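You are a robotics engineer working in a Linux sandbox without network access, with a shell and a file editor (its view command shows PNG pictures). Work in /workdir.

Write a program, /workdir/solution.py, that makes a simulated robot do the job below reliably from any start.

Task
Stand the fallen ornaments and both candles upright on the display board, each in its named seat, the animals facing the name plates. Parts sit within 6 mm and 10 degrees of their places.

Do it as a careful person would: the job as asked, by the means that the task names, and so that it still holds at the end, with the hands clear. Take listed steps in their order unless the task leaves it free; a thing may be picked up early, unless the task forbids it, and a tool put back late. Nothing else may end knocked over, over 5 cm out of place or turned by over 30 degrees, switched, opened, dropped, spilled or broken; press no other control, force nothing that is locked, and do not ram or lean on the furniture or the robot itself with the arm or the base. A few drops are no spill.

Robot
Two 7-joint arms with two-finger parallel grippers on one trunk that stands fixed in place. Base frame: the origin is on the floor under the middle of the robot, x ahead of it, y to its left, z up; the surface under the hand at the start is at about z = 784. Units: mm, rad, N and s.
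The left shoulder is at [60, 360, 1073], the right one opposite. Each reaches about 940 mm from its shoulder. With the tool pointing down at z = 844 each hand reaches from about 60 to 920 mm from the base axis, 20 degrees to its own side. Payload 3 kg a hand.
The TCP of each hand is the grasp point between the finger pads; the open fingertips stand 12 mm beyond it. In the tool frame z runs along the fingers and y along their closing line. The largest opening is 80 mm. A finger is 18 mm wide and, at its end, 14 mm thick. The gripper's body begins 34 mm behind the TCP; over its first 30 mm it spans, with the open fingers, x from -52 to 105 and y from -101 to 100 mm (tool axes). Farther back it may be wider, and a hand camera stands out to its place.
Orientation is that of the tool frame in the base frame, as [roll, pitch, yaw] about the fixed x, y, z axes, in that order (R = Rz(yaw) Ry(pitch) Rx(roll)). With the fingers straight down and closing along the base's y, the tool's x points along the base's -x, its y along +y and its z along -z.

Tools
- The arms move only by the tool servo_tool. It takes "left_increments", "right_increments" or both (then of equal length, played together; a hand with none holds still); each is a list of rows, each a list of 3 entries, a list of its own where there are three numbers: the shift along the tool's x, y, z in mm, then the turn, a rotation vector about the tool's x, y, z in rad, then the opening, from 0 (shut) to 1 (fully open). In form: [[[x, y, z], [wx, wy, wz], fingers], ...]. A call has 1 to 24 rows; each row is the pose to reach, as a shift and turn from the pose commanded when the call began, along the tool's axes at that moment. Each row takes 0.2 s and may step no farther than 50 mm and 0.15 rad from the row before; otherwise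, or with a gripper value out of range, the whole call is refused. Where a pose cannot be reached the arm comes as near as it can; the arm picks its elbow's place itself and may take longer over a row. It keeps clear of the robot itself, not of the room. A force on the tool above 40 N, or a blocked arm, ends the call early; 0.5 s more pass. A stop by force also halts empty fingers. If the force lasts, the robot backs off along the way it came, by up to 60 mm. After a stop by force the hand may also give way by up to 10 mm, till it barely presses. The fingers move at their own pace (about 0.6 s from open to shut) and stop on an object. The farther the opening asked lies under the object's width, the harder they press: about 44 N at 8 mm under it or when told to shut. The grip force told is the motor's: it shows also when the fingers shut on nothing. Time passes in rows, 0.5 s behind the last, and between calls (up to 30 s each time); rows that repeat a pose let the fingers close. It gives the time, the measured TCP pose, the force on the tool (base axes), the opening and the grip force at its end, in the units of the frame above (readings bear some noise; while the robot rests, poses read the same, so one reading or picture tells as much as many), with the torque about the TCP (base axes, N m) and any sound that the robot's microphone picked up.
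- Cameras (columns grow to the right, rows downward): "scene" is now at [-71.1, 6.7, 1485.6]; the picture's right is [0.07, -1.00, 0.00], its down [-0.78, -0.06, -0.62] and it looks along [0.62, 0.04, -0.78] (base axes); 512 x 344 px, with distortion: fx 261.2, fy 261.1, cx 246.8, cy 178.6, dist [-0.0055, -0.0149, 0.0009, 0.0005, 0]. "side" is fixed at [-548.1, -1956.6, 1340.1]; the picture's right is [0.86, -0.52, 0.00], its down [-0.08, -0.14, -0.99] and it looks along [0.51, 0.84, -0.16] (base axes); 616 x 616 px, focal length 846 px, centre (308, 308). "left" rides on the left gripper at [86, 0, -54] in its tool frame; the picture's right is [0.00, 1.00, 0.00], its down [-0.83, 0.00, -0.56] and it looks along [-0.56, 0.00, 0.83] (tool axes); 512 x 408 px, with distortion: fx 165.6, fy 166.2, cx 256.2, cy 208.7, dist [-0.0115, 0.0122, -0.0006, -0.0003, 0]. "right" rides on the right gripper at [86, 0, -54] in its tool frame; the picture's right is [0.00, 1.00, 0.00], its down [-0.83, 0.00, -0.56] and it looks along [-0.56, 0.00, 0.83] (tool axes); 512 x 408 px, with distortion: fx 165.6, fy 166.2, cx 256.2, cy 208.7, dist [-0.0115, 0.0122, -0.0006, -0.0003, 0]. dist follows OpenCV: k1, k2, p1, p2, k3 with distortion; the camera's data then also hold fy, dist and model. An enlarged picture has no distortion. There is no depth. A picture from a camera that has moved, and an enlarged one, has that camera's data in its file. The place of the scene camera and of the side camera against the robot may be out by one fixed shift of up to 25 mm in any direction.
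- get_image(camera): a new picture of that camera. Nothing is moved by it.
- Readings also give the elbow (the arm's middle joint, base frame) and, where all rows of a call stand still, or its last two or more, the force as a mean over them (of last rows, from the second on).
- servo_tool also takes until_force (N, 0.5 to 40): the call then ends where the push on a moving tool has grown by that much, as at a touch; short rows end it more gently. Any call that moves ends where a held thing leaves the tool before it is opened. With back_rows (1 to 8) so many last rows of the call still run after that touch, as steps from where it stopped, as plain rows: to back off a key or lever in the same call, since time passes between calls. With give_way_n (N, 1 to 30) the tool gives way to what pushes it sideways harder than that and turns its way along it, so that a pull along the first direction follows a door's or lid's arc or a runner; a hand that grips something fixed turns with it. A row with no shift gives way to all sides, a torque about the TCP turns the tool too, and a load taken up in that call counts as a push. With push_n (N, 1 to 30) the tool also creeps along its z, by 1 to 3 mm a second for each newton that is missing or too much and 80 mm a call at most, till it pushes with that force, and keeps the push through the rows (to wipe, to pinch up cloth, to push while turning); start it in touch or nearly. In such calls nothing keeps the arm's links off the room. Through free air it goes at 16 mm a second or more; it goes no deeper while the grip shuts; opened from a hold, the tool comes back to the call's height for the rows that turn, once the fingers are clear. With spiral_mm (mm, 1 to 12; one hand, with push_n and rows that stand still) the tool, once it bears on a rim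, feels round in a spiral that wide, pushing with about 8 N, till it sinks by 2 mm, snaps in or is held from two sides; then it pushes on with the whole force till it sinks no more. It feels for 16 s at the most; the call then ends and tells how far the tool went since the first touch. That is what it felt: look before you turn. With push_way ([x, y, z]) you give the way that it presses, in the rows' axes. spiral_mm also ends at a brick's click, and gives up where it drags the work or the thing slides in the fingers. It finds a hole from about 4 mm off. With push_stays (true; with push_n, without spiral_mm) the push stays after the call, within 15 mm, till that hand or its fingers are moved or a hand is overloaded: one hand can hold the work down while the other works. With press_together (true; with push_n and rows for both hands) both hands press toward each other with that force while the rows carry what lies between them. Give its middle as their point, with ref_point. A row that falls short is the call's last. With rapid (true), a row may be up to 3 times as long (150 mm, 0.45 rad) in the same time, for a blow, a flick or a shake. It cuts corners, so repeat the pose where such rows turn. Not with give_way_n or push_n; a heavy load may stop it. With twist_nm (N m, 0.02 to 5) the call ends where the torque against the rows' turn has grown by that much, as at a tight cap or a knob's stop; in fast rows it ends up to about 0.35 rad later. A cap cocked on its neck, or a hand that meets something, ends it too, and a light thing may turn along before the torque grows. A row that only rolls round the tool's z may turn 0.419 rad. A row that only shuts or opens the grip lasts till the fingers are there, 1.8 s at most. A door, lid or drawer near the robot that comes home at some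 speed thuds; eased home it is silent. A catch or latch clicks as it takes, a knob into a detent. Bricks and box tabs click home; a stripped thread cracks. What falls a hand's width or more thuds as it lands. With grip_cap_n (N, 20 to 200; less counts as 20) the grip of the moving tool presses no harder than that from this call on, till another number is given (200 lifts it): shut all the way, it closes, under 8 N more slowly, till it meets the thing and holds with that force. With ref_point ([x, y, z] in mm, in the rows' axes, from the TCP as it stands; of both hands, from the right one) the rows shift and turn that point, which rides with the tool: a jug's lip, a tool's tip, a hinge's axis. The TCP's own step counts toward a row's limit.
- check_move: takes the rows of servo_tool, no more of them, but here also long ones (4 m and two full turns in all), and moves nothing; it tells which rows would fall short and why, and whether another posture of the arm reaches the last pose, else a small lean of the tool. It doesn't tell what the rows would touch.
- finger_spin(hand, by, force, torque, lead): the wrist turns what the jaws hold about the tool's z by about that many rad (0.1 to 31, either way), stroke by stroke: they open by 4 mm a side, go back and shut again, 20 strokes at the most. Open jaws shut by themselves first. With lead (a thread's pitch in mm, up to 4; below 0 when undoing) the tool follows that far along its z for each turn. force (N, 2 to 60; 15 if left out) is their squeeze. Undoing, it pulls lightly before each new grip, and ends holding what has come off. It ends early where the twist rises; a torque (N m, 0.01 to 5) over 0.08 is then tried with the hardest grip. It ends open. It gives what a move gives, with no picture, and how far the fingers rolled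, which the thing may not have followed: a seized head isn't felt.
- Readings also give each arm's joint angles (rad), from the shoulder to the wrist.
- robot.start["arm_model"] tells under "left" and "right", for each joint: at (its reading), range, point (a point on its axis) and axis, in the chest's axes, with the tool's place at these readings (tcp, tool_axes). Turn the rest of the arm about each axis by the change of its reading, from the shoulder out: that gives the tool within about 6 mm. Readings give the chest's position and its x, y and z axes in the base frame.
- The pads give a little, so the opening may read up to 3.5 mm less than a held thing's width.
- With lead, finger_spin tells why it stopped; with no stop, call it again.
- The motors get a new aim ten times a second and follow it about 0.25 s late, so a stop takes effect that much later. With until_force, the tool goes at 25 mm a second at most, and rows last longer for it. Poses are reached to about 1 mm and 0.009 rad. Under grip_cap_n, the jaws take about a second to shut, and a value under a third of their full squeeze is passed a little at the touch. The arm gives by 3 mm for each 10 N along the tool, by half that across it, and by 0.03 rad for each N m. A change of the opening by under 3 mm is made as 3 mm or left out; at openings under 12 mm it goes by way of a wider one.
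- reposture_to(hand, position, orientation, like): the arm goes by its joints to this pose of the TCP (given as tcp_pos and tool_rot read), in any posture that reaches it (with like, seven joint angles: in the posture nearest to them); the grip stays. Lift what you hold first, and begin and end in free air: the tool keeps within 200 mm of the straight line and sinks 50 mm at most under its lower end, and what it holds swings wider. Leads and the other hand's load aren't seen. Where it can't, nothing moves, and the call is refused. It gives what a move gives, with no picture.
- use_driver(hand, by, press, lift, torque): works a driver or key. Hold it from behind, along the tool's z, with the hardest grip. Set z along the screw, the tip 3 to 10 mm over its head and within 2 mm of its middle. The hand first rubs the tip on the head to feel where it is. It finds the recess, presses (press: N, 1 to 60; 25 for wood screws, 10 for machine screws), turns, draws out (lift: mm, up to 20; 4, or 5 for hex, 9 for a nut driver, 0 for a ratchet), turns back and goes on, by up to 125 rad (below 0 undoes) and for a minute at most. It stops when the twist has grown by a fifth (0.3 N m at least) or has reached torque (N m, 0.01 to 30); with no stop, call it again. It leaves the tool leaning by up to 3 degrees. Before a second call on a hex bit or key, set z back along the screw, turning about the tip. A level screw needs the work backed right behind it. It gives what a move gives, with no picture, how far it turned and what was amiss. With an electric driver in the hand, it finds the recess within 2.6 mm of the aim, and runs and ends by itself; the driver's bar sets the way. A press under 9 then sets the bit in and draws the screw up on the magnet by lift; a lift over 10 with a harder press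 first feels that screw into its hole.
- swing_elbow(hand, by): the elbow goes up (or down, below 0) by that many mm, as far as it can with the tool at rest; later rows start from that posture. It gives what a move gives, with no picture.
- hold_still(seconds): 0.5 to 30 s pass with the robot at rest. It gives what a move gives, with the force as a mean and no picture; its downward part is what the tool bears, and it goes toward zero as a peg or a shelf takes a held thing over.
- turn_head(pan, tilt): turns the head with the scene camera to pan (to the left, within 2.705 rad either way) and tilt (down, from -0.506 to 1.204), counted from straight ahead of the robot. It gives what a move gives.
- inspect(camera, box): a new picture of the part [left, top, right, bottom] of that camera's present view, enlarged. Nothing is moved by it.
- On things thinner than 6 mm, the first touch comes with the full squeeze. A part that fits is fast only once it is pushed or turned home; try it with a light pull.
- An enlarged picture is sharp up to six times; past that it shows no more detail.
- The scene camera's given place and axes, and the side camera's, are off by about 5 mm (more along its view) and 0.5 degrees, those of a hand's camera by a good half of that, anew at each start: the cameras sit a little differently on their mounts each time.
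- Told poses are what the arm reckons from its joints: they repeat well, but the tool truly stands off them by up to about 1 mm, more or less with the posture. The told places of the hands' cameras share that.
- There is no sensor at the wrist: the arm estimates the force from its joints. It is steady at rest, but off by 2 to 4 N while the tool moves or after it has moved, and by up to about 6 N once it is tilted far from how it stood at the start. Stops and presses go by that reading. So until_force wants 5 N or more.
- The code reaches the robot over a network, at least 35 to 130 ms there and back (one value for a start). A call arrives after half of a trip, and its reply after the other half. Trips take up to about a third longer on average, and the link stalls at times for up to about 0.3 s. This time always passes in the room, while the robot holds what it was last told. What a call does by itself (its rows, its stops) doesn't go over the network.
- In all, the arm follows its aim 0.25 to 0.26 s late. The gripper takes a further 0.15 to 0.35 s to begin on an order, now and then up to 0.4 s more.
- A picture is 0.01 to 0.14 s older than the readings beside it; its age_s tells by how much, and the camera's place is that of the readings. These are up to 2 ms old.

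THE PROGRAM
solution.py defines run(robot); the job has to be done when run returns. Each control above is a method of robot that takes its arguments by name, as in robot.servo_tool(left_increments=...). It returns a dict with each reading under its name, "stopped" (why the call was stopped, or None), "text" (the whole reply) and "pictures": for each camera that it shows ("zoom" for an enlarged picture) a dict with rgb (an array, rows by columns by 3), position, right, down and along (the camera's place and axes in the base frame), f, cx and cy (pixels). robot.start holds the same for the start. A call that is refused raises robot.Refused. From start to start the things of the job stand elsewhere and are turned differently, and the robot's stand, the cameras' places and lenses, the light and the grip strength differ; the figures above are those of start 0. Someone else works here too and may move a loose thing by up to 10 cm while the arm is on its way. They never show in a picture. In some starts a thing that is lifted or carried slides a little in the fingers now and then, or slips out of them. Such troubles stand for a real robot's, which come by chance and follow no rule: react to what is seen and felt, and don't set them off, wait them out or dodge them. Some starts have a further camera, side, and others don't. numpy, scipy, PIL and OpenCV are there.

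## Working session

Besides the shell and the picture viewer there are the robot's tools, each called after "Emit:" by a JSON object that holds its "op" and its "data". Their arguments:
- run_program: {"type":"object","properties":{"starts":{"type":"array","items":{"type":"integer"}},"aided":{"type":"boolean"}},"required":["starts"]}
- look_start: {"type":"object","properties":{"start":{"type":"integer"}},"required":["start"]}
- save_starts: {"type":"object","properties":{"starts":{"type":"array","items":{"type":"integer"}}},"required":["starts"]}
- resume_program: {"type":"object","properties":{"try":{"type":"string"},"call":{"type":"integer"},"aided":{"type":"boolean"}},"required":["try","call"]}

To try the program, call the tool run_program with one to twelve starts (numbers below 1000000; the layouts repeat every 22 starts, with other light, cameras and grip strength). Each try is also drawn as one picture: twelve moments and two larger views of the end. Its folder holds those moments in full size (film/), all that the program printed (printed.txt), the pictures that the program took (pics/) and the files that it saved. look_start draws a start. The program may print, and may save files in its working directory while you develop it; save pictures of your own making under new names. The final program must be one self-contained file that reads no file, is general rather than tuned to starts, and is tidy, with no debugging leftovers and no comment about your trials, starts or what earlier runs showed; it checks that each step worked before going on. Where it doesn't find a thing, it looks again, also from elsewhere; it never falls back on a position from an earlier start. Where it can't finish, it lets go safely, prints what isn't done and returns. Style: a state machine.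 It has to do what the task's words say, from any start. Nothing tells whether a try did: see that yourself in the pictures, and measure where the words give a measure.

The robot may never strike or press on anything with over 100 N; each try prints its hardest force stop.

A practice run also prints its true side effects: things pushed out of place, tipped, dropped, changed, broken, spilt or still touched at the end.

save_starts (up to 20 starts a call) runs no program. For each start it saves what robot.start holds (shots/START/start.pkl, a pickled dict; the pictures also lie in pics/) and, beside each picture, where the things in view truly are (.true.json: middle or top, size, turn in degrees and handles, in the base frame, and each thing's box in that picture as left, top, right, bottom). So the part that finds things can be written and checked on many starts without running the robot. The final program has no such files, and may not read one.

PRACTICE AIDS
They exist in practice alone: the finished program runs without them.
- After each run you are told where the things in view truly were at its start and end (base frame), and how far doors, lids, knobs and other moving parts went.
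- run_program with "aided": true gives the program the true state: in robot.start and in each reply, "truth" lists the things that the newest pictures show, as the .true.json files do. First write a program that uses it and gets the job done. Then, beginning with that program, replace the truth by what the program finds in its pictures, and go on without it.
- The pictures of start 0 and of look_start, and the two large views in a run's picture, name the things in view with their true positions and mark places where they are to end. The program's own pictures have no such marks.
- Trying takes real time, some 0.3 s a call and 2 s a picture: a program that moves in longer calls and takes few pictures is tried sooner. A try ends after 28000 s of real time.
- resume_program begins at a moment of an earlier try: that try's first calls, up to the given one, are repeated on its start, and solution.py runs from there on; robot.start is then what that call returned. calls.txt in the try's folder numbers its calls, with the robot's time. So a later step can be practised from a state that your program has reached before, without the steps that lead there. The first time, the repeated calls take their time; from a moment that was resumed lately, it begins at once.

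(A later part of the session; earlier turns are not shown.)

```bash
cd /workdir; cat > src/35_shapes.py <<'E'


# ------------------------------------------------------- the things of the job

ONE, PAIR, ROUND, SQUARE = range(4)
SIDE_RESTS = ((0, 0), (88, 0), (-88, 0), (113, -4), (-113, -4), (180, -6), (0, 40))


class Grasp:
    """A tool pose in a thing's own frame, with the widths and the worth that go with it."""

    def __init__(self, tool, width, cost):
        self.tool, self.width, self.cost = tool, width, cost
        self.opening = min(OPENING, 4 * math.ceil((width + 10) / 4))


class Shape:
    """A thing's form. Each part is the hull of some spheres (x, y, z, radius) and has one colour.

    The origin is the middle of the footprint, z is up and x is where an animal looks. Rests are the
    (roll, pitch) at which it can lie. A grip is a point, a closing line and what using it costs.
    """

    def __init__(self, parts, signs, rests, grips, middle, folds=1, foliage=()):
        self.signs, self.grips, self.middle, self.folds = signs, grips, np.array(middle, float), folds
        self.rests = [turn(Y, pitch) @ turn(X, roll) for roll, pitch in rests]
        self.foliage = np.array(foliage, float).reshape(-1, 4)
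        self.parts, balls = [], [self.foliage]
        for colour, kind, spheres in parts:
            spheres = np.array(spheres, float)
            if kind in (ONE, PAIR):
                for side in (1, -1)[:1 + kind]:
                    self.parts.append((colour, spheres * (1, side, 1, 1)))
                    balls += [self.strung(a, b) for a, b in itertools.combinations_with_replacement(self.parts[-1][1], 2)]
            else:
                self.parts.append((colour, np.vstack([self.ring(sphere, kind, 32 if kind == ROUND else 4) for sphere in spheres])))
                balls.append(self.packed(*spheres, kind))
        self.spheres = np.vstack([spheres for _, spheres in self.parts])
        self.balls = np.unique(np.vstack(balls).round(2), axis=0)
        low, high = (self.spheres[:, :3] - self.spheres[:, 3:]).min(0), (self.spheres[:, :3] + self.spheres[:, 3:]).max(0)
        self.centre, self.radius, self.height = (low + high) / 2, np.linalg.norm(high - low) / 2, high[2]
        self.least_width = (high - low).min()

    @staticmethod
    def strung(a, b):
        return np.linspace(a, b, 1 + math.ceil(np.linalg.norm((a - b)[:3]) / max(5, 0.8 * min(a[3], b[3]))))

    @staticmethod
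    def ring(sphere, kind, count):
        angles = (np.arange(count) / count + 1 / 8) * 2 * math.pi
        around = np.column_stack([np.cos(angles), np.sin(angles)])
        if kind == SQUARE:
            around /= np.abs(around).max(1, keepdims=True)
        return np.hstack([around * sphere[0], np.tile(sphere[2:], (count, 1))])

    def packed(self, bottom, top, kind, radius=7.0):
        """Balls that line the walls of a round or square part."""
        bottom, top = [np.array([x + r - radius, 0, z + end * (r - radius), radius])
                       for (x, _, z, r), end in ((bottom, -1), (top, 1))]
        layers = np.linspace(bottom, top, 2 + int((top[2] - bottom[2]) / 12))
        return np.vstack([self.ring(layer, kind, 8 if top[0] < 13 else 16) for layer in layers])

    def lowest(self, frame):
        """Height of the lowest point, foliage aside."""
        return float((apply(frame, self.spheres[:, :3])[:, 2] - self.spheres[:, 3]).min())

    def resting(self, rotation, place):
        """The pose with this rotation that has its centre over a place on the ground."""
        frame = pose(rotation, np.asarray(place, float) - rotation @ self.centre)
        return shifted(frame, Z * (place[2] - self.lowest(frame)))

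    @functools.cached_property
    def grasps(self):
        """All ways to grip along the grips that keep the hand clear of the thing."""
        found = []
        for point, closing, cost in self.grips:
            across = unit(np.cross(closing, np.cross(-Z if abs(closing[2]) < 0.7 else Y, closing)))
            for angle, flip, shallow in itertools.product(range(0, 360, 10), (1, -1), (0, 7)):
                tool = backed(tool_pose(point, turn(closing, angle) @ across, closing * flip), PAD_MIDDLE + shallow * (self.folds > 1))
                if shallow and self.folds == 1:
                    continue
                balls = move_balls(inverse(tool), self.balls)
                outside = np.maximum(np.abs(balls[:, [0, 2]] - (0, PAD_MIDDLE)) - 9, 0)
                bulge = balls[:, 3] ** 2 - (outside ** 2).sum(1)
                sides, bulge = balls[bulge > 0, 1], np.sqrt(bulge[bulge > 0])
                if not len(sides):
                    continue
                low, high = (sides - bulge).min(), (sides + bulge).max()
                grasp = Grasp(tool @ pose(None, Y * (low + high) / 2), high - low, cost + shallow / 20)
                balls[:, 1] -= (low + high) / 2
                swept = np.vstack([balls + (0, 0, back, 0) for back in (0, 8, 16, 28)])
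                slack = (Gripper.at(grasp.opening).boxes.distance(swept[:, :3]) - swept[:, 3]).min()
                pinched = (Gripper.at(grasp.width + 1).boxes.distance(balls[:, :3]) - balls[:, 3]).min()
                if slack > 1.5 and pinched > -0.5 and abs(low + high) < 10:
                    grasp.cost += max(0, 4 - slack) / 3
                    found.append(grasp)
        return found


def animal_grips(hip, waist, shoulder, height):
    """By the flanks, or from back to belly between the legs."""
    flanks = [((x, 0, height), Y, abs(x - waist) / 60) for x in np.linspace(hip, shoulder, 5)]
    return flanks + [((waist, 0, height), turn(X, roll) @ turn(Y, skew) @ Z, abs(roll) / 100 + abs(skew) / 25)
                     for roll in (-30, -15, 0, 15, 30) for skew in (-12, 0, 12)]


SHAPES = {
    "lion": Shape([
        ("ochre", ONE, [(-19.5, 0, 37.3, 10.8), (17.1, 0, 38.1, 13.6), (-27.7, 0, 39.8, 4.0)]),
        ("brown", ONE, [(31.0, 0, 45.4, 15.6)]),
        ("ochre", ONE, [(43.1, 0, 46.5, 9.1), (53.3, 0, 42.3, 4.8)]),
        ("ochre", PAIR, [(-21.4, 9.9, 29.1, 5.4), (-21.0, 9.8, 4.4, 4.0)]),
        ("ochre", PAIR, [(21.1, 9.6, 30.0, 5.4), (21.1, 9.4, 4.4, 4.0)]),
        ("ochre", ONE, [(-30.4, 0, 42.3, 1.5), (-41.4, 0, 21.8, 2.5)])],
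        ("ochre",), SIDE_RESTS, animal_grips(-20, 0, 8, 36), (11, 0, 37)),
    "panda": Shape([
        ("white", ONE, [(-15.3, 0, 35.0, 15.4), (7.4, 0, 35.9, 16.2)]),
        ("black", ONE, [(19.5, 0, 35.4, 16.8)]),
        ("white", ONE, [(42.0, 0, 40.4, 12.9), (52.5, 0, 37.3, 6.3), (37.2, 0, 40.0, 11.0)]),
        ("black", PAIR, [(41.8, 8.1, 53.1, 3.3)]),
        ("black", PAIR, [(-18.8, 9.4, 23.9, 6.8), (-19.2, 9.4, 6.0, 5.4)]),
        ("black", PAIR, [(19.7, 9.6, 28.0, 7.5), (19.3, 9.6, 6.0, 5.4)]),
        ("black", ONE, [(-10.8, 0, 28.2, 9.8), (13.2, 0, 28.2, 9.7)])],
        ("black",), SIDE_RESTS, animal_grips(-18, 0, 22, 35), (8, 0, 33)),
    "rhino": Shape([
        ("slate", ONE, [(-17.2, 0, 36.9, 16.2), (19.1, 0, 37.1, 17.3)]),
        ("slate", ONE, [(31.8, 0, 36.5, 12.6), (54.1, 0, 28.8, 7.4)]),
        ("slate", ONE, [(56.8, 0, 34.9, 3.4), (62.8, 0, 48.7, 0.9)]),
        ("slate", PAIR, [(36.2, 6.5, 50.7, 1.8)]),
        ("slate", PAIR, [(-19.9, 11.0, 30.6, 8.5), (-20.1, 11.1, 6.3, 5.8)]),
        ("slate", PAIR, [(19.9, 10.9, 31.0, 8.6), (20.0, 11.1, 6.3, 5.8)]),
        ("slate", ONE, [(-33.1, 0, 42.2, 2.0), (-37.2, 0, 28.3, 1.8)])],
        ("slate",), SIDE_RESTS, animal_grips(-20, 0, 20, 35), (6, 0, 33)),
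    "tiger": Shape([
        ("orange", ONE, [(-28.3, 0, 40.2, 12.5), (13.8, 0, 37.4, 14.0)]),
        ("orange", PAIR, [(19.5, 5.1, 50.6, 6.9), (18.8, 9.0, 33.0, 7.0)]),
        ("orange", ONE, [(28.6, 0, 38.5, 13.5), (45.5, 0, 40.7, 10.3)]),
        ("orange", ONE, [(53.3, 0, 41.4, 13.4), (65.8, 0, 35.2, 6.2)]),
        ("orange", PAIR, [(45.4, 12.2, 56.3, 3.4), (48.0, 8.0, 50.0, 3.6)]),
        ("orange", PAIR, [(18.5, 9.0, 32.9, 6.7), (23.1, 8.8, 5.0, 3.7)]),
        ("orange", PAIR, [(23.5, 8.6, 4.0, 4.0), (28.1, 8.3, 3.0, 2.8)]),
        ("orange", ONE, [(-29.3, 7.6, 38.0, 8.9), (-22.5, 9.3, 21.1, 5.8)]),
        ("orange", ONE, [(-23.1, 10.0, 20.9, 4.5), (-30.1, 9.5, 13.9, 3.5), (-29.6, 10.2, 4.0, 4.0)]),
        ("orange", ONE, [(-29.2, 9.9, 4.0, 4.0), (-22.9, 9.5, 3.4, 3.4)]),
        ("orange", ONE, [(-29.9, -8.2, 37.9, 10.4), (-26.5, -9.6, 22.7, 5.5)]),
        ("orange", ONE, [(-26.6, -9.8, 22.2, 4.4), (-35.9, -10.7, 13.9, 3.3), (-34.6, -10.0, 3.9, 3.9)]),
        ("orange", ONE, [(-34.5, -9.7, 4.1, 4.1), (-28.0, -10.1, 3.4, 3.2)]),
        ("orange", ONE, [(-40.2, 0, 44.9, 2.8), (-47.3, 0, 38.2, 2.7)]),
        ("orange", ONE, [(-47.2, 0, 38.0, 2.4), (-53.9, 0, 18.3, 2.4)]),
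        ("orange", ONE, [(-53.5, 0, 17.7, 2.1), (-64.7, 0, 13.2, 2.2)])],
        ("orange",), SIDE_RESTS, animal_grips(-28, -3, 20, 38), (8, 0, 36)),
    "candle": Shape(
        [("gold", ROUND, [(22.3, 0, 1.5, 1.5), (25.0, 0, 61.0, 0.5)])],
        ("gold",), ((0, 0), (-88, 0), (180, 0)),
        [((0, 0, z), turn(Z, yaw) @ X, abs(z - 33) / 40) for z in (31, 40, 47) for yaw in range(0, 180, 15)]
        + [((0, 0, 31), Z, 1.0)], (0, 0, 29), folds=24),
    "spray": Shape([
        ("green", SQUARE, [(15.5, 0, 2.5, 2.5), (15.5, 0, 30.0, 2.5)]),
        ("white", SQUARE, [(15.5, 0, 34.0, 2.5), (15.5, 0, 87.3, 2.5)]),
        ("grey", ROUND, [(9.5, 0, 88.0, 1.2), (9.4, 0, 106.0, 2.0)])],
        ("green",), ((0, 0), (90, 0)),
        [((0, 0, z), closing, abs(z - 48) / 60) for z in (48, 62, 76) for closing in (X, Y)], (0, 0, 48), folds=4),
    "flowers": Shape(
        [("white", SQUARE, [(24.0, 0, 3.0, 3.0), (33.2, 0, 78.0, 3.0)])],
        ("white",), ((0, 0), (0, 84)),
        [((x, 0, z), Y, (60 - z) / 30 + abs(x) / 40) for x in (0, -8) for z in (40, 46, 52)], (-5, 0, 70), folds=4,
        foliage=[(-70, -10, 94, 22), (-2, -36, 98, 18), (10, 0, 114, 33), (-86, -4, 126, 39), (-42, 16, 130, 55),
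                 (-34, 64, 138, 29), (-86, -56, 142, 24), (-142, -36, 150, 20), (-34, -88, 154, 27), (-30, -4, 162, 63),
                 (-96, 12, 168, 48), (-2, -36, 182, 50), (-90, -72, 194, 36), (-106, -136, 198, 27), (-58, -100, 210, 42),
                 (-58, 48, 210, 40), (-16, -114, 222, 42), (-22, 0, 226, 74), (-86, -160, 234, 23), (-134, -144, 240, 36),
                 (-46, -12, 238, 58), (18, -60, 242, 39), (18, 84, 262, 23), (-76, -128, 270, 30), (2, -44, 270, 56),
                 (10, -120, 274, 21), (-18, -32, 282, 49), (26, -76, 298, 40), (34, 62, 302, 32), (18, 0, 294, 44)]),
}
E
sed -i 's/^import itertools/import functools\nimport itertools/' src/10_geometry.py
cat > tools/t1.py <<'E'
import glob,time
exec(''.join(open(f).read() for f in sorted(glob.glob('/workdir/src/*.py'))))
for n,s in SHAPES.items():
    t=time.time(); G=s.grasps; print(n,len(s.balls),len(G),round(time.time()-t,1),'width',np.percentile([g.width for g in G],[0,50,100]).round(1))
    if n in('lion','panda','rhino','tiger'):
        for pt,cl,c in s.grips:
            a=[g for g in G if g.tool[:3,1]@cl>.9999 and abs(apply(g.tool,(0,0,3))[0]-pt[0])<2]
            print('   ',np.round(pt),np.round(cl,2),len(a),np.round([min(g.width for g in a),max(g.width for g in a)],1) if a else '')
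E
python3 tools/t1.py
```

```text
lion 53 268 0.4 width [25.  27.2 30.6]
    [-20.   0.  36.] [0. 1. 0.] 22 [30.6 30.6]
    [-13.   0.  36.] [0. 1. 0.] 19 [29.9 30.6]
    [-6.  0. 36.] [0. 1. 0.] 11 [25.  26.7]
    [ 1.  0. 36.] [0. 1. 0.] 9 [26.1 26.3]
    [ 8.  0. 36.] [0. 1. 0.] 11 [27.2 29.5]
    [ 0  0 36] [-0.21  0.49  0.85] 3 [28.2 28.3]
    [ 0  0 36] [0.   0.5  0.87] 8 [26.  26.1]
    [ 0  0 36] [0.21 0.49 0.85] 3 [29.  29.2]
    [ 0  0 36] [-0.21  0.25  0.94] 1 [28.2 28.2]
    [ 0  0 36] [0.   0.26 0.97] 9 [26.  26.1]
    [ 0  0 36] [0.21 0.25 0.94] 2 [29.1 29.5]
    [ 0  0 36] [-0.21  0.    0.98] 2 [29. 29.]
    [ 0  0 36] [0. 0. 1.] 6 [26. 26.]
    [ 0  0 36] [0.21 0.   0.98] 2 [30.6 30.6]
    [ 0  0 36] [-0.21 -0.25  0.94] 1 [28.2 28.2]
    [ 0  0 36] [ 0.   -0.26  0.97] 9 [26.  26.1]
    [ 0  0 36] [ 0.21 -0.25  0.94] 2 [29.1 29.5]
    [ 0  0 36] [-0.21 -0.49  0.85] 3 [28.2 28.3]
    [ 0  0 36] [ 0.   -0.5   0.87] 8 [26.  26.1]
    [ 0  0 36] [ 0.21 -0.49  0.85] 3 [29.  29.2]
panda 41 233 0.3 width [31.6 32.6 34.2]
    [-18.   0.  35.] [0. 1. 0.] 22 [31.7 32.4]
    [-8.  0. 35.] [0. 1. 0.] 18 [31.6 31.9]
    [ 2.  0. 35.] [0. 1. 0.] 16 [32.4 32.4]
    [12.  0. 35.] [0. 1. 0.] 14 [33.9 34.2]
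    [22.  0. 35.] [0. 1. 0.] 19 [34.2 34.2]
    [ 0  0 35] [-0.21  0.49  0.85] 0 
    [ 0  0 35] [0.   0.5  0.87] 6 [32.6 32.7]
    [ 0  0 35] [0.21 0.49 0.85] 0 
    [ 0  0 35] [-0.21  0.25  0.94] 0 
    [ 0  0 35] [0.   0.26 0.97] 4 [33.4 33.4]
    [ 0  0 35] [0.21 0.25 0.94] 0 
    [ 0  0 35] [-0.21  0.    0.98] 0 
    [ 0  0 35] [0. 0. 1.] 6 [33.7 33.7]
    [ 0  0 35] [0.21 0.   0.98] 0 
    [ 0  0 35] [-0.21 -0.25  0.94] 0 
    [ 0  0 35] [ 0.   -0.26  0.97] 4 [33.4 33.4]
    [ 0  0 35] [ 0.21 -0.25  0.94] 0 
    [ 0  0 35] [-0.21 -0.49  0.85] 0 
    [ 0  0 35] [ 0.   -0.5   0.87] 6 [32.6 32.7]
    [ 0  0 35] [ 0.21 -0.49  0.85] 0 
rhino 44 199 0.3 width [33.9 38.9 39. ]
    [-20.   0.  35.] [0. 1. 0.] 23 [39. 39.]
    [-10.   0.  35.] [0. 1. 0.] 19 [38.6 39. ]
    [ 0.  0. 35.] [0. 1. 0.] 10 [33.9 33.9]
    [10.  0. 35.] [0. 1. 0.] 10 [38.7 39. ]
    [20.  0. 35.] [0. 1. 0.] 14 [39. 39.]
    [ 0  0 35] [-0.21  0.49  0.85] 0 
    [ 0  0 35] [0.   0.5  0.87] 6 [33.9 33.9]
    [ 0  0 35] [0.21 0.49 0.85] 0 
    [ 0  0 35] [-0.21  0.25  0.94] 0 
    [ 0  0 35] [0.   0.26 0.97] 4 [33.9 33.9]
    [ 0  0 35] [0.21 0.25 0.94] 0 
    [ 0  0 35] [-0.21  0.    0.98] 0 
    [ 0  0 35] [0. 0. 1.] 2 [33.9 33.9]
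    [ 0  0 35] [0.21 0.   0.98] 0 
    [ 0  0 35] [-0.21 -0.25  0.94] 0 
    [ 0  0 35] [ 0.   -0.26  0.97] 4 [33.9 33.9]
    [ 0  0 35] [ 0.21 -0.25  0.94] 0 
    [ 0  0 35] [-0.21 -0.49  0.85] 0 
    [ 0  0 35] [ 0.   -0.5   0.87] 6 [33.9 33.9]
    [ 0  0 35] [ 0.21 -0.49  0.85] 0 
tiger 95 318 0.4 width [27.4 31.8 46.5]
    [-28.   0.  38.] [0. 1. 0.] 12 [35.1 35.1]
    [-16.   0.  38.] [0. 1. 0.] 11 [33.  34.9]
    [-4.  0. 38.] [0. 1. 0.] 8 [27.4 27.4]
    [ 8.  0. 38.] [0. 1. 0.] 6 [30.8 32. ]
    [20.  0. 38.] [0. 1. 0.] 8 [32. 32.]
    [-3  0 38] [-0.21  0.49  0.85] 9 [31.7 33.5]
    [-3  0 38] [0.   0.5  0.87] 9 [27.8 27.9]
    [-3  0 38] [0.21 0.49 0.85] 6 [29.4 29.5]
    [-3  0 38] [-0.21  0.25  0.94] 10 [31.9 35. ]
    [-3  0 38] [0.   0.26 0.97] 10 [27.9 27.9]
    [-3  0 38] [0.21 0.25 0.94] 5 [29.2 29.2]
    [-3  0 38] [-0.21  0.    0.98] 11 [31.9 34.9]
    [-3  0 38] [0. 0. 1.] 9 [27.9 27.9]
    [-3  0 38] [0.21 0.   0.98] 1 [29.2 29.2]
    [-3  0 38] [-0.21 -0.25  0.94] 11 [31.9 35. ]
    [-3  0 38] [ 0.   -0.26  0.97] 11 [27.9 27.9]
    [-3  0 38] [ 0.21 -0.25  0.94] 0 
    [-3  0 38] [-0.21 -0.49  0.85] 9 [31.7 33.5]
    [-3  0 38] [ 0.   -0.5   0.87] 10 [27.8 27.8]
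    [-3  0 38] [ 0.21 -0.49  0.85] 3 [39.  46.5]
candle 80 4040 1.1 width [49.  50.  61.5]
spray 80 464 0.2 width [36. 36. 36.]
flowers 142 64 0.3 width [63.2 65.3 69.3]
```

```bash
cd /workdir; python3 - <<'E'
import re
s=open('src/35_shapes.py').read()
s=s.replace('''    return flanks + [((waist, 0, height), turn(X, roll) @ turn(Y, skew) @ Z, abs(roll) / 100 + abs(skew) / 25)
                     for roll in (-30, -15, 0, 15, 30) for skew in (-12, 0, 12)]
''','''    return flanks + [((waist, 0, height), turn(X, roll) @ Z, abs(roll) / 100) for roll in range(-40, 41, 10)]
''')
open('src/35_shapes.py','w').write(s)
E
cat > tools/t1.py <<'E'
import glob,time
exec(''.join(open(f).read() for f in sorted(glob.glob('/workdir/src/*.py'))))
def mutual(a,b):
    A,B=Gripper.at(a.opening),Gripper.at(b.opening); rel=inverse(a.tool)@b.tool
    return min(A.boxes.distance(apply(rel,B.fine_points[:,:3])).min(),B.boxes.distance(apply(inverse(rel),A.fine_points[:,:3])).min())
for n,roll in (('lion',-86),('panda',-104),('rhino',-119),('tiger',88)):
    s=SHAPES[n]; G=s.grasps; P=s.resting(turn(X,roll),(0,0,0))
    low=lambda g,P:apply(P@g.tool,Gripper.at(g.opening).points[:,:3])[:,2].min()
    picks=[g for g in G if low(g,P)>2.5]; st=[g for g in G if low(g,np.eye(4))>6]
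    print(n,len(picks),len(st))
    for a in picks:
        T=P@a.tool; m=[mutual(a,b) for b in st]; j=np.argsort(m)[::-1][:3]
        print('  z',T[:3,2].round(2),'x',T[0,0].round(1),'low %.1f cost %.2f'%(low(a,P),a.cost),[(round(m[k],1),st[k].tool[0,3].round(),st[k].tool[[0,2],2].round(2).tolist(),int(np.sign(st[k].tool[2,0]))) for k in j[:2]])
E
python3 tools/t1.py | sed 's/np.float64//g'
```

```text
lion 8 82
  z [ 0.   -0.1  -0.99] x -1.0 low 3.3 cost 0.10 [((-3.8), (-22.0), [0.5, -0.87], -1), ((-3.8), (-22.0), [0.5, -0.87], 1)]
  z [ 0.   -0.1  -0.99] x 1.0 low 3.3 cost 0.10 [((-6.3), (-22.0), [0.77, -0.64], 1), ((-6.3), (-15.0), [0.64, -0.77], -1)]
  z [ 0.    0.07 -1.  ] x -1.0 low 4.8 cost 0.00 [((-1.2), (-22.0), [0.64, -0.77], 1), ((-1.2), (-22.0), [0.64, -0.77], -1)]
  z [ 0.    0.07 -1.  ] x 1.0 low 4.8 cost 0.00 [((-4.6), (-15.0), [0.64, -0.77], 1), ((-4.6), (-15.0), [0.64, -0.77], -1)]
  z [-0.17  0.07 -0.98] x -1.0 low 3.3 cost 0.00 [((2.9), (-22.0), [0.5, -0.87], -1), ((2.9), (-22.0), [0.5, -0.87], 1)]
  z [-0.17  0.07 -0.98] x 1.0 low 3.3 cost 0.00 [((1.4), (-23.0), [0.87, -0.5], 1), ((0.7), (-22.0), [0.77, -0.64], 1)]
  z [ 0.17  0.07 -0.98] x -1.0 low 3.3 cost 0.00 [((-5.6), (10.0), [-0.5, -0.87], 1), ((-5.6), (10.0), [-0.5, -0.87], -1)]
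  z [ 0.17  0.07 -0.98] x 1.0 low 3.3 cost 0.00 [((-5.6), (10.0), [-0.5, -0.87], 1), ((-5.6), (10.0), [-0.5, -0.87], -1)]
panda 4 86
  z [ 0.   -0.07 -1.  ] x -1.0 low 5.4 cost 0.52 [((-0.8), (-20.0), [0.77, -0.64], 1), ((-1.5), (-21.0), [0.87, -0.5], 1)]
  z [ 0.   -0.07 -1.  ] x 1.0 low 5.4 cost 0.52 [((-1.5), (24.0), [-0.64, -0.77], -1), ((-1.5), (24.0), [-0.64, -0.77], 1)]
  z [ 0.    0.1  -0.99] x -1.0 low 4.2 cost 0.66 [((-0.9), (-20.0), [0.64, -0.77], 1), ((-0.9), (-20.0), [0.64, -0.77], -1)]
  z [ 0.    0.1  -0.99] x 1.0 low 4.2 cost 0.66 [((-0.9), (-20.0), [0.64, -0.77], 1), ((-0.9), (-20.0), [0.64, -0.77], -1)]
rhino 6 85
  z [ 0.   -0.16 -0.99] x -1.0 low 3.5 cost 0.63 [((-3.3), (-23.0), [0.87, -0.5], 1), ((-3.4), (-22.0), [0.77, -0.64], 1)]
  z [ 0.   -0.16 -0.99] x 1.0 low 3.5 cost 0.63 [((-3.3), (-23.0), [0.87, -0.5], 1), ((-3.4), (-22.0), [0.77, -0.64], 1)]
  z [ 0.    0.02 -1.  ] x -1.0 low 8.7 cost 0.37 [((-1.7), (-22.0), [0.77, -0.64], 1), ((-2.1), (-22.0), [0.64, -0.77], -1)]
  z [ 0.    0.02 -1.  ] x 1.0 low 8.7 cost 0.37 [((-1.7), (-22.0), [0.77, -0.64], 1), ((-2.1), (-22.0), [0.64, -0.77], -1)]
  z [ 0.    0.19 -0.98] x -1.0 low 2.9 cost 0.47 [((0.3), (22.0), [-0.64, -0.77], 1), ((0.3), (22.0), [-0.64, -0.77], -1)]
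  z [ 0.    0.19 -0.98] x 1.0 low 2.9 cost 0.47 [((0.3), (22.0), [-0.64, -0.77], 1), ((0.3), (22.0), [-0.64, -0.77], -1)]
tiger 16 75
  z [ 0.   -0.21 -0.98] x 1.0 low 2.8 cost 0.10 [((-0.5), (-30.0), [0.5, -0.87], -1), ((-0.5), (-30.0), [0.5, -0.87], 1)]
  z [ 0.   -0.21 -0.98] x -1.0 low 2.8 cost 0.10 [((-0.5), (-30.0), [0.77, -0.64], 1), ((-0.5), (-30.0), [0.64, -0.77], 1)]
  z [-0.34 -0.03 -0.94] x 0.9 low 5.9 cost 0.10 [((8.1), (-31.0), [0.87, -0.5], 1), ((7.7), (-30.0), [0.64, -0.77], 1)]
  z [-0.34 -0.03 -0.94] x -0.9 low 5.9 cost 0.10 [((8.7), (-29.0), [0.34, -0.94], 1), ((8.7), (-29.0), [0.34, -0.94], -1)]
  z [-0.17 -0.03 -0.98] x 1.0 low 7.0 cost 0.00 [((1.3), (-31.0), [0.87, -0.5], 1), ((0.9), (-30.0), [0.77, -0.64], 1)]
  z [-0.17 -0.03 -0.98] x -1.0 low 7.0 cost 0.00 [((2.8), (-30.0), [0.5, -0.87], -1), ((2.8), (-30.0), [0.5, -0.87], 1)]
  z [-0.   -0.03 -1.  ] x 1.0 low 8.4 cost 0.00 [((-0.8), (22.0), [-0.5, -0.87], -1), ((-0.8), (22.0), [-0.5, -0.87], 1)]
  z [-0.   -0.03 -1.  ] x -1.0 low 8.4 cost 0.00 [((0.0), (-30.0), [0.64, -0.77], 1), ((0.0), (-30.0), [0.64, -0.77], -1)]
  z [ 0.17 -0.03 -0.98] x 1.0 low 7.0 cost 0.25 [((3.4), (22.0), [-0.5, -0.87], -1), ((3.4), (22.0), [-0.5, -0.87], 1)]
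  z [ 0.17 -0.03 -0.98] x -1.0 low 7.0 cost 0.25 [((1.3), (22.0), [-0.5, -0.87], -1), ((1.3), (22.0), [-0.5, -0.87], 1)]
  z [-0.17  0.14 -0.98] x 1.0 low 3.5 cost 0.10 [((-1.8), (-31.0), [0.87, -0.5], 1), ((-2.6), (-30.0), [0.77, -0.64], 1)]
  z [-0.17  0.14 -0.98] x -1.0 low 3.5 cost 0.10 [((2.4), (-29.0), [0.34, -0.94], -1), ((0.4), (-29.0), [0.34, -0.94], 1)]
  z [ 0.    0.14 -0.99] x 1.0 low 4.9 cost 0.10 [((-3.0), (22.0), [-0.5, -0.87], -1), ((-3.0), (22.0), [-0.5, -0.87], 1)]
  z [ 0.    0.14 -0.99] x -1.0 low 4.9 cost 0.10 [((-1.4), (-30.0), [0.5, -0.87], 1), ((-1.4), (-30.0), [0.5, -0.87], -1)]
  z [ 0.17  0.14 -0.98] x 1.0 low 3.5 cost 0.28 [((0.8), (21.0), [-0.34, -0.94], -1), ((0.8), (21.0), [-0.34, -0.94], 1)]
  z [ 0.17  0.14 -0.98] x -1.0 low 3.5 cost 0.28 [((-3.2), (21.0), [-0.34, -0.94], 1), ((-3.2), (21.0), [-0.34, -0.94], -1)]
```

```bash
cd /workdir; python3 - <<'E'
s=open('src/30_arm.py').read()
s=s.replace('''            ((-10, half + 5, -15), (10, half + 20, -7)),
            ((-12, half + 6, -34), (12, half + 27, -15)))]''','''            ((-10, half + 3, -15), (10, half + 20, -7)),
            ((-10.5, half + 3, -34), (10.5, half + 26.5, -15)))]''')
s=s.replace("PAD_MIDDLE = 3.0\n","PAD_MIDDLE = 3.0\n")
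open('src/30_arm.py','w').write(s)
s=open('src/35_shapes.py').read()
s=s.replace('''for angle, flip, shallow in itertools.product(range(0, 360, 10), (1, -1), (0, 7)):
                tool = backed(tool_pose(point, turn(closing, angle) @ across, closing * flip), PAD_MIDDLE + shallow * (self.folds > 1))
                if shallow and self.folds == 1:
                    continue
''','''for angle, flip, shallow in itertools.product(range(0, 360, 10), (1, -1), (0, 3.5)):
                tool = backed(tool_pose(point, turn(closing, angle) @ across, closing * flip), PAD_MIDDLE + shallow)
''')
s=s.replace("animal_grips(-20, 0, 8, 36)","animal_grips(-23, 0, 8, 36)").replace("animal_grips(-18, 0, 22, 35)","animal_grips(-21, 0, 24, 35)").replace("animal_grips(-20, 0, 20, 35)","animal_grips(-23, 0, 23, 35)").replace("animal_grips(-28, -3, 20, 38)","animal_grips(-30, -3, 23, 38)")
open('src/35_shapes.py','w').write(s)
s=open('tools/t1.py').read()
s=s.replace('''    A,B=Gripper.at(a.opening),Gripper.at(b.opening); rel=inverse(a.tool)@b.tool
    return min(A.boxes.distance(apply(rel,B.fine_points[:,:3])).min(),B.boxes.distance(apply(inverse(rel),A.fine_points[:,:3])).min())''','''    rel=inverse(a.tool)@b.tool
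    return min(min(A.boxes.distance(apply(rel,B.fine_points[:,:3])).min(),B.boxes.distance(apply(inverse(rel),A.fine_points[:,:3])).min()) for A,B in ((Gripper.at(a.width),Gripper.at(b.opening)),(Gripper.at(a.width+8),Gripper.at(b.width))))''')
s=s.replace("        print('  z'","        if max(m)>3: print('  z'").replace("j[:2]","j[:1]").replace("'x',T[0,0].round(1),","'x',T[0,0].round(1),'sh',np.linalg.norm(a.tool[1:3,3]-[0,36]).round(),")
open('tools/t1.py','w').write(s)
E
time python3 tools/t1.py | sed 's/np.float64//g'
```

```text
lion 30 165
  z [-0.17 -0.1  -0.98] x 1.0 sh 7.0 low 5.3 cost 0.28 [((3.4), (-29.0), [0.87, -0.5], 1)]
  z [-0.34 -0.1  -0.93] x 0.9 sh 6.0 low 4.0 cost 0.57 [((11.8), (-29.0), [0.87, -0.5], 1)]
  z [ 0.    0.07 -1.  ] x -1.0 sh 7.0 low 8.3 cost 0.17 [((4.0), (-27.0), [0.64, -0.77], 1)]
  z [-0.17  0.07 -0.98] x -1.0 sh 4.0 low 3.3 cost 0.00 [((3.7), (-26.0), [0.5, -0.87], 1)]
  z [-0.17  0.07 -0.98] x -1.0 sh 7.0 low 6.8 cost 0.17 [((7.1), (-26.0), [0.5, -0.87], 1)]
  z [-0.17  0.07 -0.98] x 1.0 sh 4.0 low 3.3 cost 0.00 [((3.0), (-29.0), [0.87, -0.5], 1)]
  z [-0.17  0.07 -0.98] x 1.0 sh 7.0 low 6.8 cost 0.17 [((6.3), (-29.0), [0.87, -0.5], 1)]
  z [-0.34  0.07 -0.94] x -0.9 sh 6.0 low 5.5 cost 0.80 [((11.8), (-25.0), [0.34, -0.94], 1)]
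  z [-0.34  0.07 -0.94] x 0.9 sh 6.0 low 5.5 cost 0.80 [((12.5), (-29.0), [0.87, -0.5], 1)]
  z [ 0.34  0.07 -0.94] x -0.9 sh 6.0 low 5.5 cost 0.86 [((3.2), (11.0), [-0.5, -0.87], 1)]
  z [ 0.34  0.07 -0.94] x 0.9 sh 6.0 low 5.5 cost 0.86 [((3.2), (11.0), [-0.5, -0.87], 1)]
  z [ 0.    0.24 -0.97] x -1.0 sh 7.0 low 2.9 cost 0.28 [((4.2), (-27.0), [0.64, -0.77], -1)]
panda 10 180
  z [ 0.   -0.24 -0.97] x 1.0 sh 7.0 low 2.8 cost 0.17 [((4.5), (28.0), [-0.64, -0.77], -1)]
  z [ 0.   -0.07 -1.  ] x -1.0 sh 7.0 low 8.9 cost 0.41 [((3.9), (-26.0), [0.77, -0.64], 1)]
  z [ 0.   -0.07 -1.  ] x 1.0 sh 7.0 low 8.9 cost 0.41 [((4.5), (28.0), [-0.64, -0.77], -1)]
  z [ 0.    0.1  -0.99] x -1.0 sh 7.0 low 7.7 cost 0.46 [((5.2), (28.0), [-0.64, -0.77], -1)]
  z [ 0.    0.1  -0.99] x 1.0 sh 7.0 low 7.7 cost 0.46 [((5.2), (28.0), [-0.64, -0.77], -1)]
rhino 16 171
  z [ 0.    0.19 -0.98] x -1.0 sh 7.0 low 6.3 cost 0.64 [((3.2), (-29.0), [0.87, -0.5], 1)]
  z [ 0.    0.19 -0.98] x 1.0 sh 7.0 low 6.3 cost 0.64 [((3.2), (-29.0), [0.87, -0.5], 1)]
  z [-0.17  0.19 -0.97] x -1.0 sh 7.0 low 4.9 cost 1.18 [((6.5), (-29.0), [0.87, -0.5], 1)]
  z [-0.17  0.19 -0.97] x 1.0 sh 7.0 low 4.9 cost 1.18 [((6.5), (-29.0), [0.87, -0.5], 1)]
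  z [ 0.17  0.19 -0.97] x -1.0 sh 7.0 low 4.9 cost 1.15 [((6.2), (26.0), [-0.5, -0.87], 1)]
  z [ 0.17  0.19 -0.97] x 1.0 sh 7.0 low 4.9 cost 1.15 [((6.2), (26.0), [-0.5, -0.87], 1)]
tiger 52 164
  z [-0.34 -0.2  -0.92] x 0.9 sh 6.0 low 3.5 cost 0.40 [((15.9), (-36.0), [0.87, -0.5], 1)]
  z [-0.34 -0.2  -0.92] x -0.9 sh 6.0 low 3.5 cost 0.40 [((14.6), (-34.0), [0.64, -0.77], 1)]
  z [-0.17 -0.2  -0.96] x 1.0 sh 6.0 low 4.7 cost 0.28 [((9.3), (-36.0), [0.87, -0.5], 1)]
  z [-0.17 -0.2  -0.96] x -1.0 sh 6.0 low 4.7 cost 0.28 [((8.2), (-34.0), [0.64, -0.77], 1)]
  z [ 0.   -0.21 -0.98] x 1.0 sh 7.0 low 6.2 cost 0.28 [((4.8), (28.0), [-0.77, -0.64], 1)]
  z [ 0.   -0.21 -0.98] x -1.0 sh 7.0 low 6.2 cost 0.28 [((4.0), (-35.0), [0.77, -0.64], 1)]
  z [ 0.17 -0.2  -0.96] x 1.0 sh 6.0 low 4.7 cost 0.43 [((8.7), (27.0), [-0.64, -0.77], -1)]
  z [ 0.17 -0.2  -0.96] x -1.0 sh 6.0 low 4.7 cost 0.43 [((9.1), (28.0), [-0.77, -0.64], 1)]
  z [-0.5  -0.03 -0.87] x 0.9 sh 3.0 low 5.1 cost 0.81 [((19.6), (-36.0), [0.87, -0.5], 1)]
  z [-0.5  -0.03 -0.87] x 0.9 sh 6.0 low 8.2 cost 0.90 [((20.8), (-34.0), [0.64, -0.77], 1)]
  z [-0.5  -0.03 -0.87] x -0.9 sh 3.0 low 5.1 cost 0.81 [((15.2), (-32.0), [0.34, -0.94], -1)]
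  z [-0.5  -0.03 -0.87] x -0.9 sh 6.0 low 8.2 cost 0.90 [((15.7), (-32.0), [0.34, -0.94], -1)]
  z [-0.34 -0.03 -0.94] x 0.9 sh 4.0 low 5.9 cost 0.00 [((12.0), (-36.0), [0.87, -0.5], 1)]
  z [-0.34 -0.03 -0.94] x 0.9 sh 6.0 low 9.2 cost 0.17 [((15.1), (-36.0), [0.87, -0.5], 1)]
  z [-0.34 -0.03 -0.94] x -0.9 sh 4.0 low 5.9 cost 0.00 [((11.5), (-32.0), [0.34, -0.94], 1)]
  z [-0.34 -0.03 -0.94] x -0.9 sh 6.0 low 9.2 cost 0.17 [((14.2), (-32.0), [0.34, -0.94], 1)]
  z [-0.17 -0.03 -0.98] x 1.0 sh 4.0 low 7.0 cost 0.00 [((3.0), (-32.0), [0.34, -0.94], -1)]
  z [-0.17 -0.03 -0.98] x 1.0 sh 7.0 low 10.4 cost 0.17 [((6.3), (-36.0), [0.87, -0.5], 1)]
  z [-0.17 -0.03 -0.98] x -1.0 sh 4.0 low 7.0 cost 0.00 [((4.5), (-32.0), [0.34, -0.94], 1)]
  z [-0.17 -0.03 -0.98] x -1.0 sh 7.0 low 10.4 cost 0.17 [((7.4), (-33.0), [0.5, -0.87], 1)]
  z [-0.   -0.03 -1.  ] x 1.0 sh 7.0 low 11.9 cost 0.17 [((4.2), (25.0), [-0.64, -0.77], 1)]
  z [-0.   -0.03 -1.  ] x -1.0 sh 7.0 low 11.9 cost 0.17 [((3.5), (-33.0), [0.5, -0.87], -1)]
  z [ 0.17 -0.03 -0.98] x 1.0 sh 4.0 low 7.0 cost 0.25 [((4.5), (25.0), [-0.34, -0.94], -1)]
  z [ 0.17 -0.03 -0.98] x 1.0 sh 7.0 low 10.4 cost 0.42 [((7.9), (26.0), [-0.5, -0.87], 1)]
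  z [ 0.17 -0.03 -0.98] x -1.0 sh 4.0 low 7.0 cost 0.25 [((3.6), (25.0), [-0.34, -0.94], -1)]
  z [ 0.17 -0.03 -0.98] x -1.0 sh 7.0 low 10.4 cost 0.42 [((6.7), (28.0), [-0.77, -0.64], 1)]
  z [-0.5   0.12 -0.86] x 0.9 sh 6.0 low 4.7 cost 0.59 [((21.0), (-36.0), [0.87, -0.5], 1)]
  z [-0.5   0.12 -0.86] x -0.9 sh 6.0 low 4.7 cost 0.59 [((3.4), (-30.0), [0.0, -1.0], 0)]
  z [-0.34  0.13 -0.93] x 0.9 sh 7.0 low 5.7 cost 0.28 [((12.6), (-36.0), [0.87, -0.5], 1)]
  z [-0.17  0.14 -0.98] x 1.0 sh 7.0 low 6.9 cost 0.28 [((3.2), (-36.0), [0.87, -0.5], 1)]
  z [ 0.34  0.13 -0.93] x -0.9 sh 7.0 low 5.7 cost 1.09 [((10.8), (28.0), [-0.77, -0.64], 1)]
  z [ 0.5   0.12 -0.86] x 0.9 sh 6.0 low 4.6 cost 0.88 [((5.1), (24.0), [-0.17, -0.98], -1)]
  z [ 0.5   0.12 -0.86] x -0.9 sh 6.0 low 4.6 cost 0.88 [((18.6), (27.0), [-0.64, -0.77], -1)]
real	0m15.043s
user	0m15.168s
sys	0m0.028s
```

```bash
cd /workdir; cat > src/36_room.py <<'E'


# ---------------------------------------------- the board and the room round it
# Places are in the board's frame: origin in the middle of its top, x away from the name plates.

BOARD_HALF = np.array([65.0, 340.0])
BOARD_THICKNESS = 17.0
POCKET_DEPTH = 6.0
PLATE_X, PLATE_HALF = -51.5, np.array([9.15, 34.25])
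SEAT_X = 11.4
TABLE_LOW, TABLE_HIGH = np.array([-333.0, -373.0]), np.array([417.0, 385.0])
FURNITURE = (
    ((-333, -373, -50), (417, 1200, -BOARD_THICKNESS)),                       # table top
    ((*-BOARD_HALF, -BOARD_THICKNESS), (*BOARD_HALF, 0)),                     # board
    ((417, -1500, -800), (700, 1500, 1500)),                                  # wall
    ((-20, 385, -20), (417, 505, 1500)),                                      # pillar
    ((-90, 505, -20), (417, 1200, 1500)),                                     # other people's things
    ((200, -1500, -800), (417, -480, 1500)))                                  # dresser and curtain
ROBOT_BODY = (((-400, -330, 0), (170, 330, 742)), ((-200, -240, 742), (110, 240, 1190)),
              ((-220, -130, 1190), (50, 130, 1600)))


class Seat:
    def __init__(self, name, y, length, width):
        self.name, self.centre, self.half = name, np.array([SEAT_X, y, 0.0]), np.array([length, width]) / 2
        self.round = name == "candle"


SEATS = [Seat("spray", 289.8, 39.5, 39.5), Seat("panda", 207.0, 55.5, 37), Seat("rhino", 123.8, 58.5, 40),
         Seat("candle", 40.5, 54, 54), Seat("candle", -42.7, 54, 54), Seat("lion", -124.2, 58, 32),
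         Seat("tiger", -201.7, 89, 34), Seat("flowers", -297.3, 60.5, 60.5)]
E
cat > dev/minicell.py <<'E'

class Thing:
    def __init__(s,name): s.name=name; s.shape=SHAPES[name]; s.pose=None
class Cell:
    def __init__(s,robot):
        s.robot=robot; s.readings=dict(robot.start); s.hands={n:Hand(s,n) for n in HANDS}
        c=[t for t in robot.start['truth'] if 'board' in t['name']][0]['centre']; s.board=pose(None,(c[0],c[1],801)); s.things=[]
    def call(s,name,**kw):
        try: r=getattr(s.robot,name)(**kw)
        except s.robot.Refused as e: raise Trouble(str(e))
        s.readings.update(r); return r
    def obstacles(s,hand,without=(),other=True):
        boxes=[(s.board,a,b) for a,b in FURNITURE]+[(np.eye(4),a,b) for a,b in ROBOT_BODY[:1]]; balls=[move_balls(t.pose,t.shape.balls) for t in s.things if t not in without and t.pose is not None]
        if other:
            b,c=hand.other.solid(); boxes+=b; balls+=c
        return Obstacles(boxes,balls)
def go(h,T,obst=None):
    q,c=h.arm.postures(T[None]); c=c[0]+0.05*np.abs(q[0]-h.joints).sum(1); q=q[0][c.argmin()]
    print('go',h.name,T[:3,3].round(),c.min().round(2),q.round(2)); h.travel(q,T,obst); print('   dq',abs(h.joints-q).max().round(2))
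np.set_printoptions(precision=2,suppress=True,linewidth=200)
E
cat > dev/e4.py <<'E'
def mutual(a,b):
    rel=inverse(a.tool)@b.tool
    return min(min(A.boxes.distance(apply(rel,B.fine_points[:,:3])).min(),B.boxes.distance(apply(inverse(rel),A.fine_points[:,:3])).min()) for A,B in ((Gripper.at(a.width),Gripper.at(b.opening)),(Gripper.at(a.width+8),Gripper.at(b.width))))
def run(robot):
    c=Cell(robot); L,R=c.hands['left'],c.hands['right']
    s=SHAPES['panda']; G=s.grasps; P=s.resting(turn(X,-104),(0,0,0))
    low=lambda g,P:apply(P@g.tool,Gripper.at(g.opening).points[:,:3])[:,2].min()
    picks=[g for g in G if low(g,P)>2.5 and (P@g.tool)[0,0]<0]; st=[g for g in G if low(g,np.eye(4))>6 and g.tool[0,3]>15]
    m,a,b=max(((mutual(a,b),a,b) for a in picks for b in st),key=lambda r:r[0]); print(m,a.tool,b.tool)
    best=[]
    for yaw in range(0,360,30):
        for roll in (-104,-80,-60,-40):
            for pitch in(-30,0):
                T=pose(turn(Z,yaw)@turn(Y,pitch)@turn(X,roll),(360,0,930)); best.append(T)
    best=np.array(best); ca=R.arm.postures(best@a.tool)[1].min(1); cb=L.arm.postures(best@b.tool)[1].min(1)
    side=apply(best@b.tool,(0,0,-200))[:,1]-apply(best@a.tool,(0,0,-200))[:,1]
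    k=np.argmin(ca+cb-side/200); T=best[k]; print(k,ca[k],cb[k],side[k])
    R.open(a.width); L.open(b.opening)
    go(R,T@a.tool); go(L,backed(T@b.tool,90)); robot.get_image(camera='scene')
    for d in (50,30,15,5,0,-3,-6,-9,-12):
        tg=backed(T@b.tool,d)
        try: hit=L.line(tg,touch=6)
        except Trouble as e: print('trouble',e, c.readings['text'][-400:]); hit=True
        print(d,hit,np.array(difference(L.tool,tg)),np.array(difference(R.tool,T@a.tool)),L.reading('contact_force'))
        if d==0 or hit: robot.inspect(camera='scene',box=[200,150,340,260]); robot.get_image(camera='left')
        if hit: break
E
cat src/*.py dev/minicell.py dev/e4.py > solution.py
```

```text
(no output)
```

Emit:
{"op": "run_program", "data": {"starts": [0], "aided": true}}

```text
start 0: the program crashed; ended at 6 s after 3 calls; force stops 0; side effects: none; picture: runs/008_start0/film.png
truly, at the start (base frame, mm): room spray bottle middle [678.0, 117.0, 806.0], turned -84.0 degrees; toy panda middle [678.0, 1.0, 807.0], turned -1.0 degrees; toy rhino middle [680.0, -116.0, 809.0], turned -170.0 degrees; gold candle middle [834.0, 128.0, 809.0], turned -79.0 degrees; gold candle middle [795.0, -38.0, 815.0], turned -87.0 degrees; toy lion middle [674.0, 228.0, 803.0], turned 7.0 degrees; toy tiger middle [858.0, -136.0, 801.0], turned 158.0 degrees; artificial flower pot middle [763.0, -325.0, 877.0], turned -104.0 degrees; lighter trigger middle [472.0, 793.0, 794.0], slid to -0.0 (shut 0.0, open 7.0); gas lighter middle [475.0, 762.0, 794.0], turned -90.0 degrees; candle snuffer middle [537.0, 608.0, 802.0], turned -88.0 degrees; display board middle [518.0, -35.0, 792.0], turned -90.0 degrees; sponge middle [615.0, 760.0, 800.0]
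truly, at the end (base frame, mm): room spray bottle middle [678.0, 117.0, 806.0], turned -84.0 degrees; toy panda middle [678.0, 1.0, 807.0], turned -1.0 degrees; toy rhino middle [680.0, -116.0, 809.0], turned -170.0 degrees; gold candle middle [834.0, 128.0, 809.0], turned -79.0 degrees; gold candle middle [795.0, -38.0, 815.0], turned -87.0 degrees; toy lion middle [674.0, 228.0, 803.0], turned 7.0 degrees; toy tiger middle [858.0, -136.0, 801.0], turned 158.0 degrees; artificial flower pot middle [763.0, -325.0, 877.0], turned -104.0 degrees; display board middle [518.0, -35.0, 792.0], turned -90.0 degrees; lighter trigger middle [472.0, 793.0, 794.0], slid to -0.0 (shut 0.0, open 7.0); gas lighter middle [475.0, 762.0, 794.0], turned -90.0 degrees; flat tray middle [677.0, 56.0, 788.0], turned -89.0 degrees; candle snuffer middle [537.0, 608.0, 802.0], turned -88.0 degrees; sponge middle [615.0, 760.0, 800.0]
truly, parts that move: lighter trigger slides from 0 (shut) to 7 (open) mm: -0 at the start, -0 to -0 on the way, -0 at the end
5.246124668061885 [[-1.    0.    0.    0.  ]
 [ 0.   -0.34  0.94 -6.26]
 [ 0.    0.94  0.34 33.19]
 [ 0.    0.    0.    1.  ]] [[-0.77  0.   -0.64 28.18]
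 [ 0.    1.    0.    0.  ]
 [ 0.64  0.   -0.77 39.98]
 [ 0.    0.    0.    1.  ]]
15 0.23101402054126174 0.17908290156676596 334.3460106556791
go right [352.  14. 959.] 0.41 [ 0.49  0.1   0.05  2.47  1.39  1.26 -0.97]
   dq 0.01
go left [ 399.  104. 1013.] 0.31 [ 0.31 -0.2   0.    2.56  1.06  1.19 -0.07]
Traceback (most recent call last):
  File "solution.py", line 707, in run
    go(R,T@a.tool); go(L,backed(T@b.tool,90)); robot.get_image(camera='scene')
                    ~~^^^^^^^^^^^^^^^^^^^^^^^
  File "solution.py", line 687, in go
    print('go',h.name,T[:3,3].round(),c.min().round(2),q.round(2)); h.travel(q,T,obst); print('   dq',abs(h.joints-q).max().round(2))
                                                                    ~~~~~~~~^^^^^^^^^^
  File "solution.py", line 609, in travel
    way = [self.joints] + self.find_way(goal, obstacles or self.cell.obstacles(self))
                          ~~~~~~~~~~~~~^^^^^^^^^^^^^^^^^^^^^^^^^^^^^^^^^^^^^^^^^^^^^^
  File "solution.py", line 597, in find_way
    raise Trouble(f"no clear way for the {self.name} hand")
<run_path>.Trouble: no clear way for the left hand
```

```bash
cd /workdir; cat > dev/fake.py <<'E'
import pickle
class FakeRefused(Exception): pass
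class FakeRobot:
    Refused=FakeRefused
    def __init__(s,n):
        s.start=pickle.load(open(f'/workdir/shots/{n}/start.pkl','rb'))
        import json; s.start['truth']=json.load(open(f'/workdir/shots/{n}/pics/000_scene.true.json'))['things']
        s.r={k:v for k,v in s.start.items() if k not in('pictures','truth','arm_model')}; s.r['stopped']=None
        ch=pose(np.array(s.start['chest axes']).T,s.start['chest position']); s.arm={h:Arm(s.start['arm_model'][h],ch) for h in HANDS}; s.trace=[]
    def T(s,h): return pose(Rotation.from_euler('xyz',s.r[h+'_tool_rot']).as_matrix(),s.r[h+'_tcp_pos'])
    def set(s,h,T,q):
        s.r[h+'_tcp_pos']=T[:3,3].tolist(); s.r[h+'_tool_rot']=Rotation.from_matrix(T[:3,:3]).as_euler('xyz').tolist(); s.r[h+'_joint angles']=list(q)
    def reposture_to(s,hand,position,orientation,like):
        s.r['time_s']+=1+np.abs(np.array(like)-s.r[hand+'_joint angles']).max()/.6; s.trace.append((hand,np.round(position)))
        s.set(hand,pose(Rotation.from_euler('xyz',orientation).as_matrix(),position),like); return dict(s.r)
    def servo_tool(s,left_increments=None,right_increments=None,**kw):
        for h,rows in (('left',left_increments),('right',right_increments)):
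            if rows:
                T=s.T(h)@twist(np.r_[rows[-1][0],rows[-1][1]]); q=s.arm[h].follow(np.array(s.r[h+'_joint angles']),T[None]); s.r['time_s']+=.5+.2*len(rows)
                if q is not None: s.set(h,T,q[0])
                s.r[h+'_width']=80*rows[-1][2]
        return dict(s.r)
    def get_image(s,**k): return dict(s.r)
    inspect=get_image
E
cat src/*.py dev/minicell.py dev/fake.py > /tmp/t.py; cat >> /tmp/t.py <<'E'
r=FakeRobot(0); c=Cell(r); L,R=c.hands['left'],c.hands['right']
r.reposture_to('right',[352,14,959],[0,0,0],np.array([ 0.49,0.1,0.05,2.47,1.39,1.26,-0.97])); c.readings.update(r.r)
goal=np.array([ 0.31,-0.2,0.,2.56,1.06,1.19,-0.07]); o=c.obstacles(L)
J=np.linspace(L.joints,goal,12); tools,links=L.arm.outline(J)
print(tools[:,:3,3]); print(L.gap(J,o,44)); print(o.hand_gap(tools,44)); print(o.ball_gap(links)); print(o.boxes.distance(links[0,:,:3])-links[0,:,3]); print(links[0])
E
python3 /tmp/t.py
```

```text
[[ 288.98  711.59 1093.18]
 [ 336.99  669.37 1080.14]
 [ 378.4   621.08 1068.54]
 [ 412.51  567.84 1058.34]
 [ 438.8   510.84 1049.5 ]
 [ 457.    451.3  1041.92]
 [ 466.98  390.44 1035.53]
 [ 468.85  329.43 1030.22]
 [ 462.83  269.36 1025.87]
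 [ 449.33  211.26 1022.35]
 [ 428.85  156.04 1019.51]
 [ 402.01  104.49 1017.21]]
[ 68.36  37.95  -0.75 -34.6  -60.25 -68.97 -75.9  -29.51 -32.71 -32.84  -1.41  46.1 ]
[ 85.95  39.64  -0.75 -34.6  -60.25 -68.97 -75.9  -29.51 -32.71 -32.84  -1.41  46.1 ]
[ 68.36  37.95  10.71 -13.03 -32.99 -22.75 -15.3    2.04   6.35  29.7   57.03  89.85]
[363.87 395.78 336.64 395.43 299.7  265.   223.41 171.02 133.7  101.65  68.36 107.16 134.04]
[[  27.27  314.44 1203.68   66.  ]
 [   5.33  284.01 1290.73   66.  ]
 [  70.05  294.55 1396.76   62.  ]
 [ -13.34  349.72 1395.02   62.  ]
 [  74.49  393.44 1446.06   62.  ]
 [ 104.58  438.08 1419.55   60.  ]
 [ 144.59  470.61 1395.27   60.  ]
 [ 206.98  482.67 1373.2    50.  ]
 [ 250.3   507.57 1351.12   44.  ]
 [ 280.35  541.42 1329.04   46.  ]
 [ 304.64  595.36 1300.32   55.  ]
 [ 264.84  622.18 1300.3    56.  ]
 [ 239.96  638.95 1300.29   54.  ]]
```

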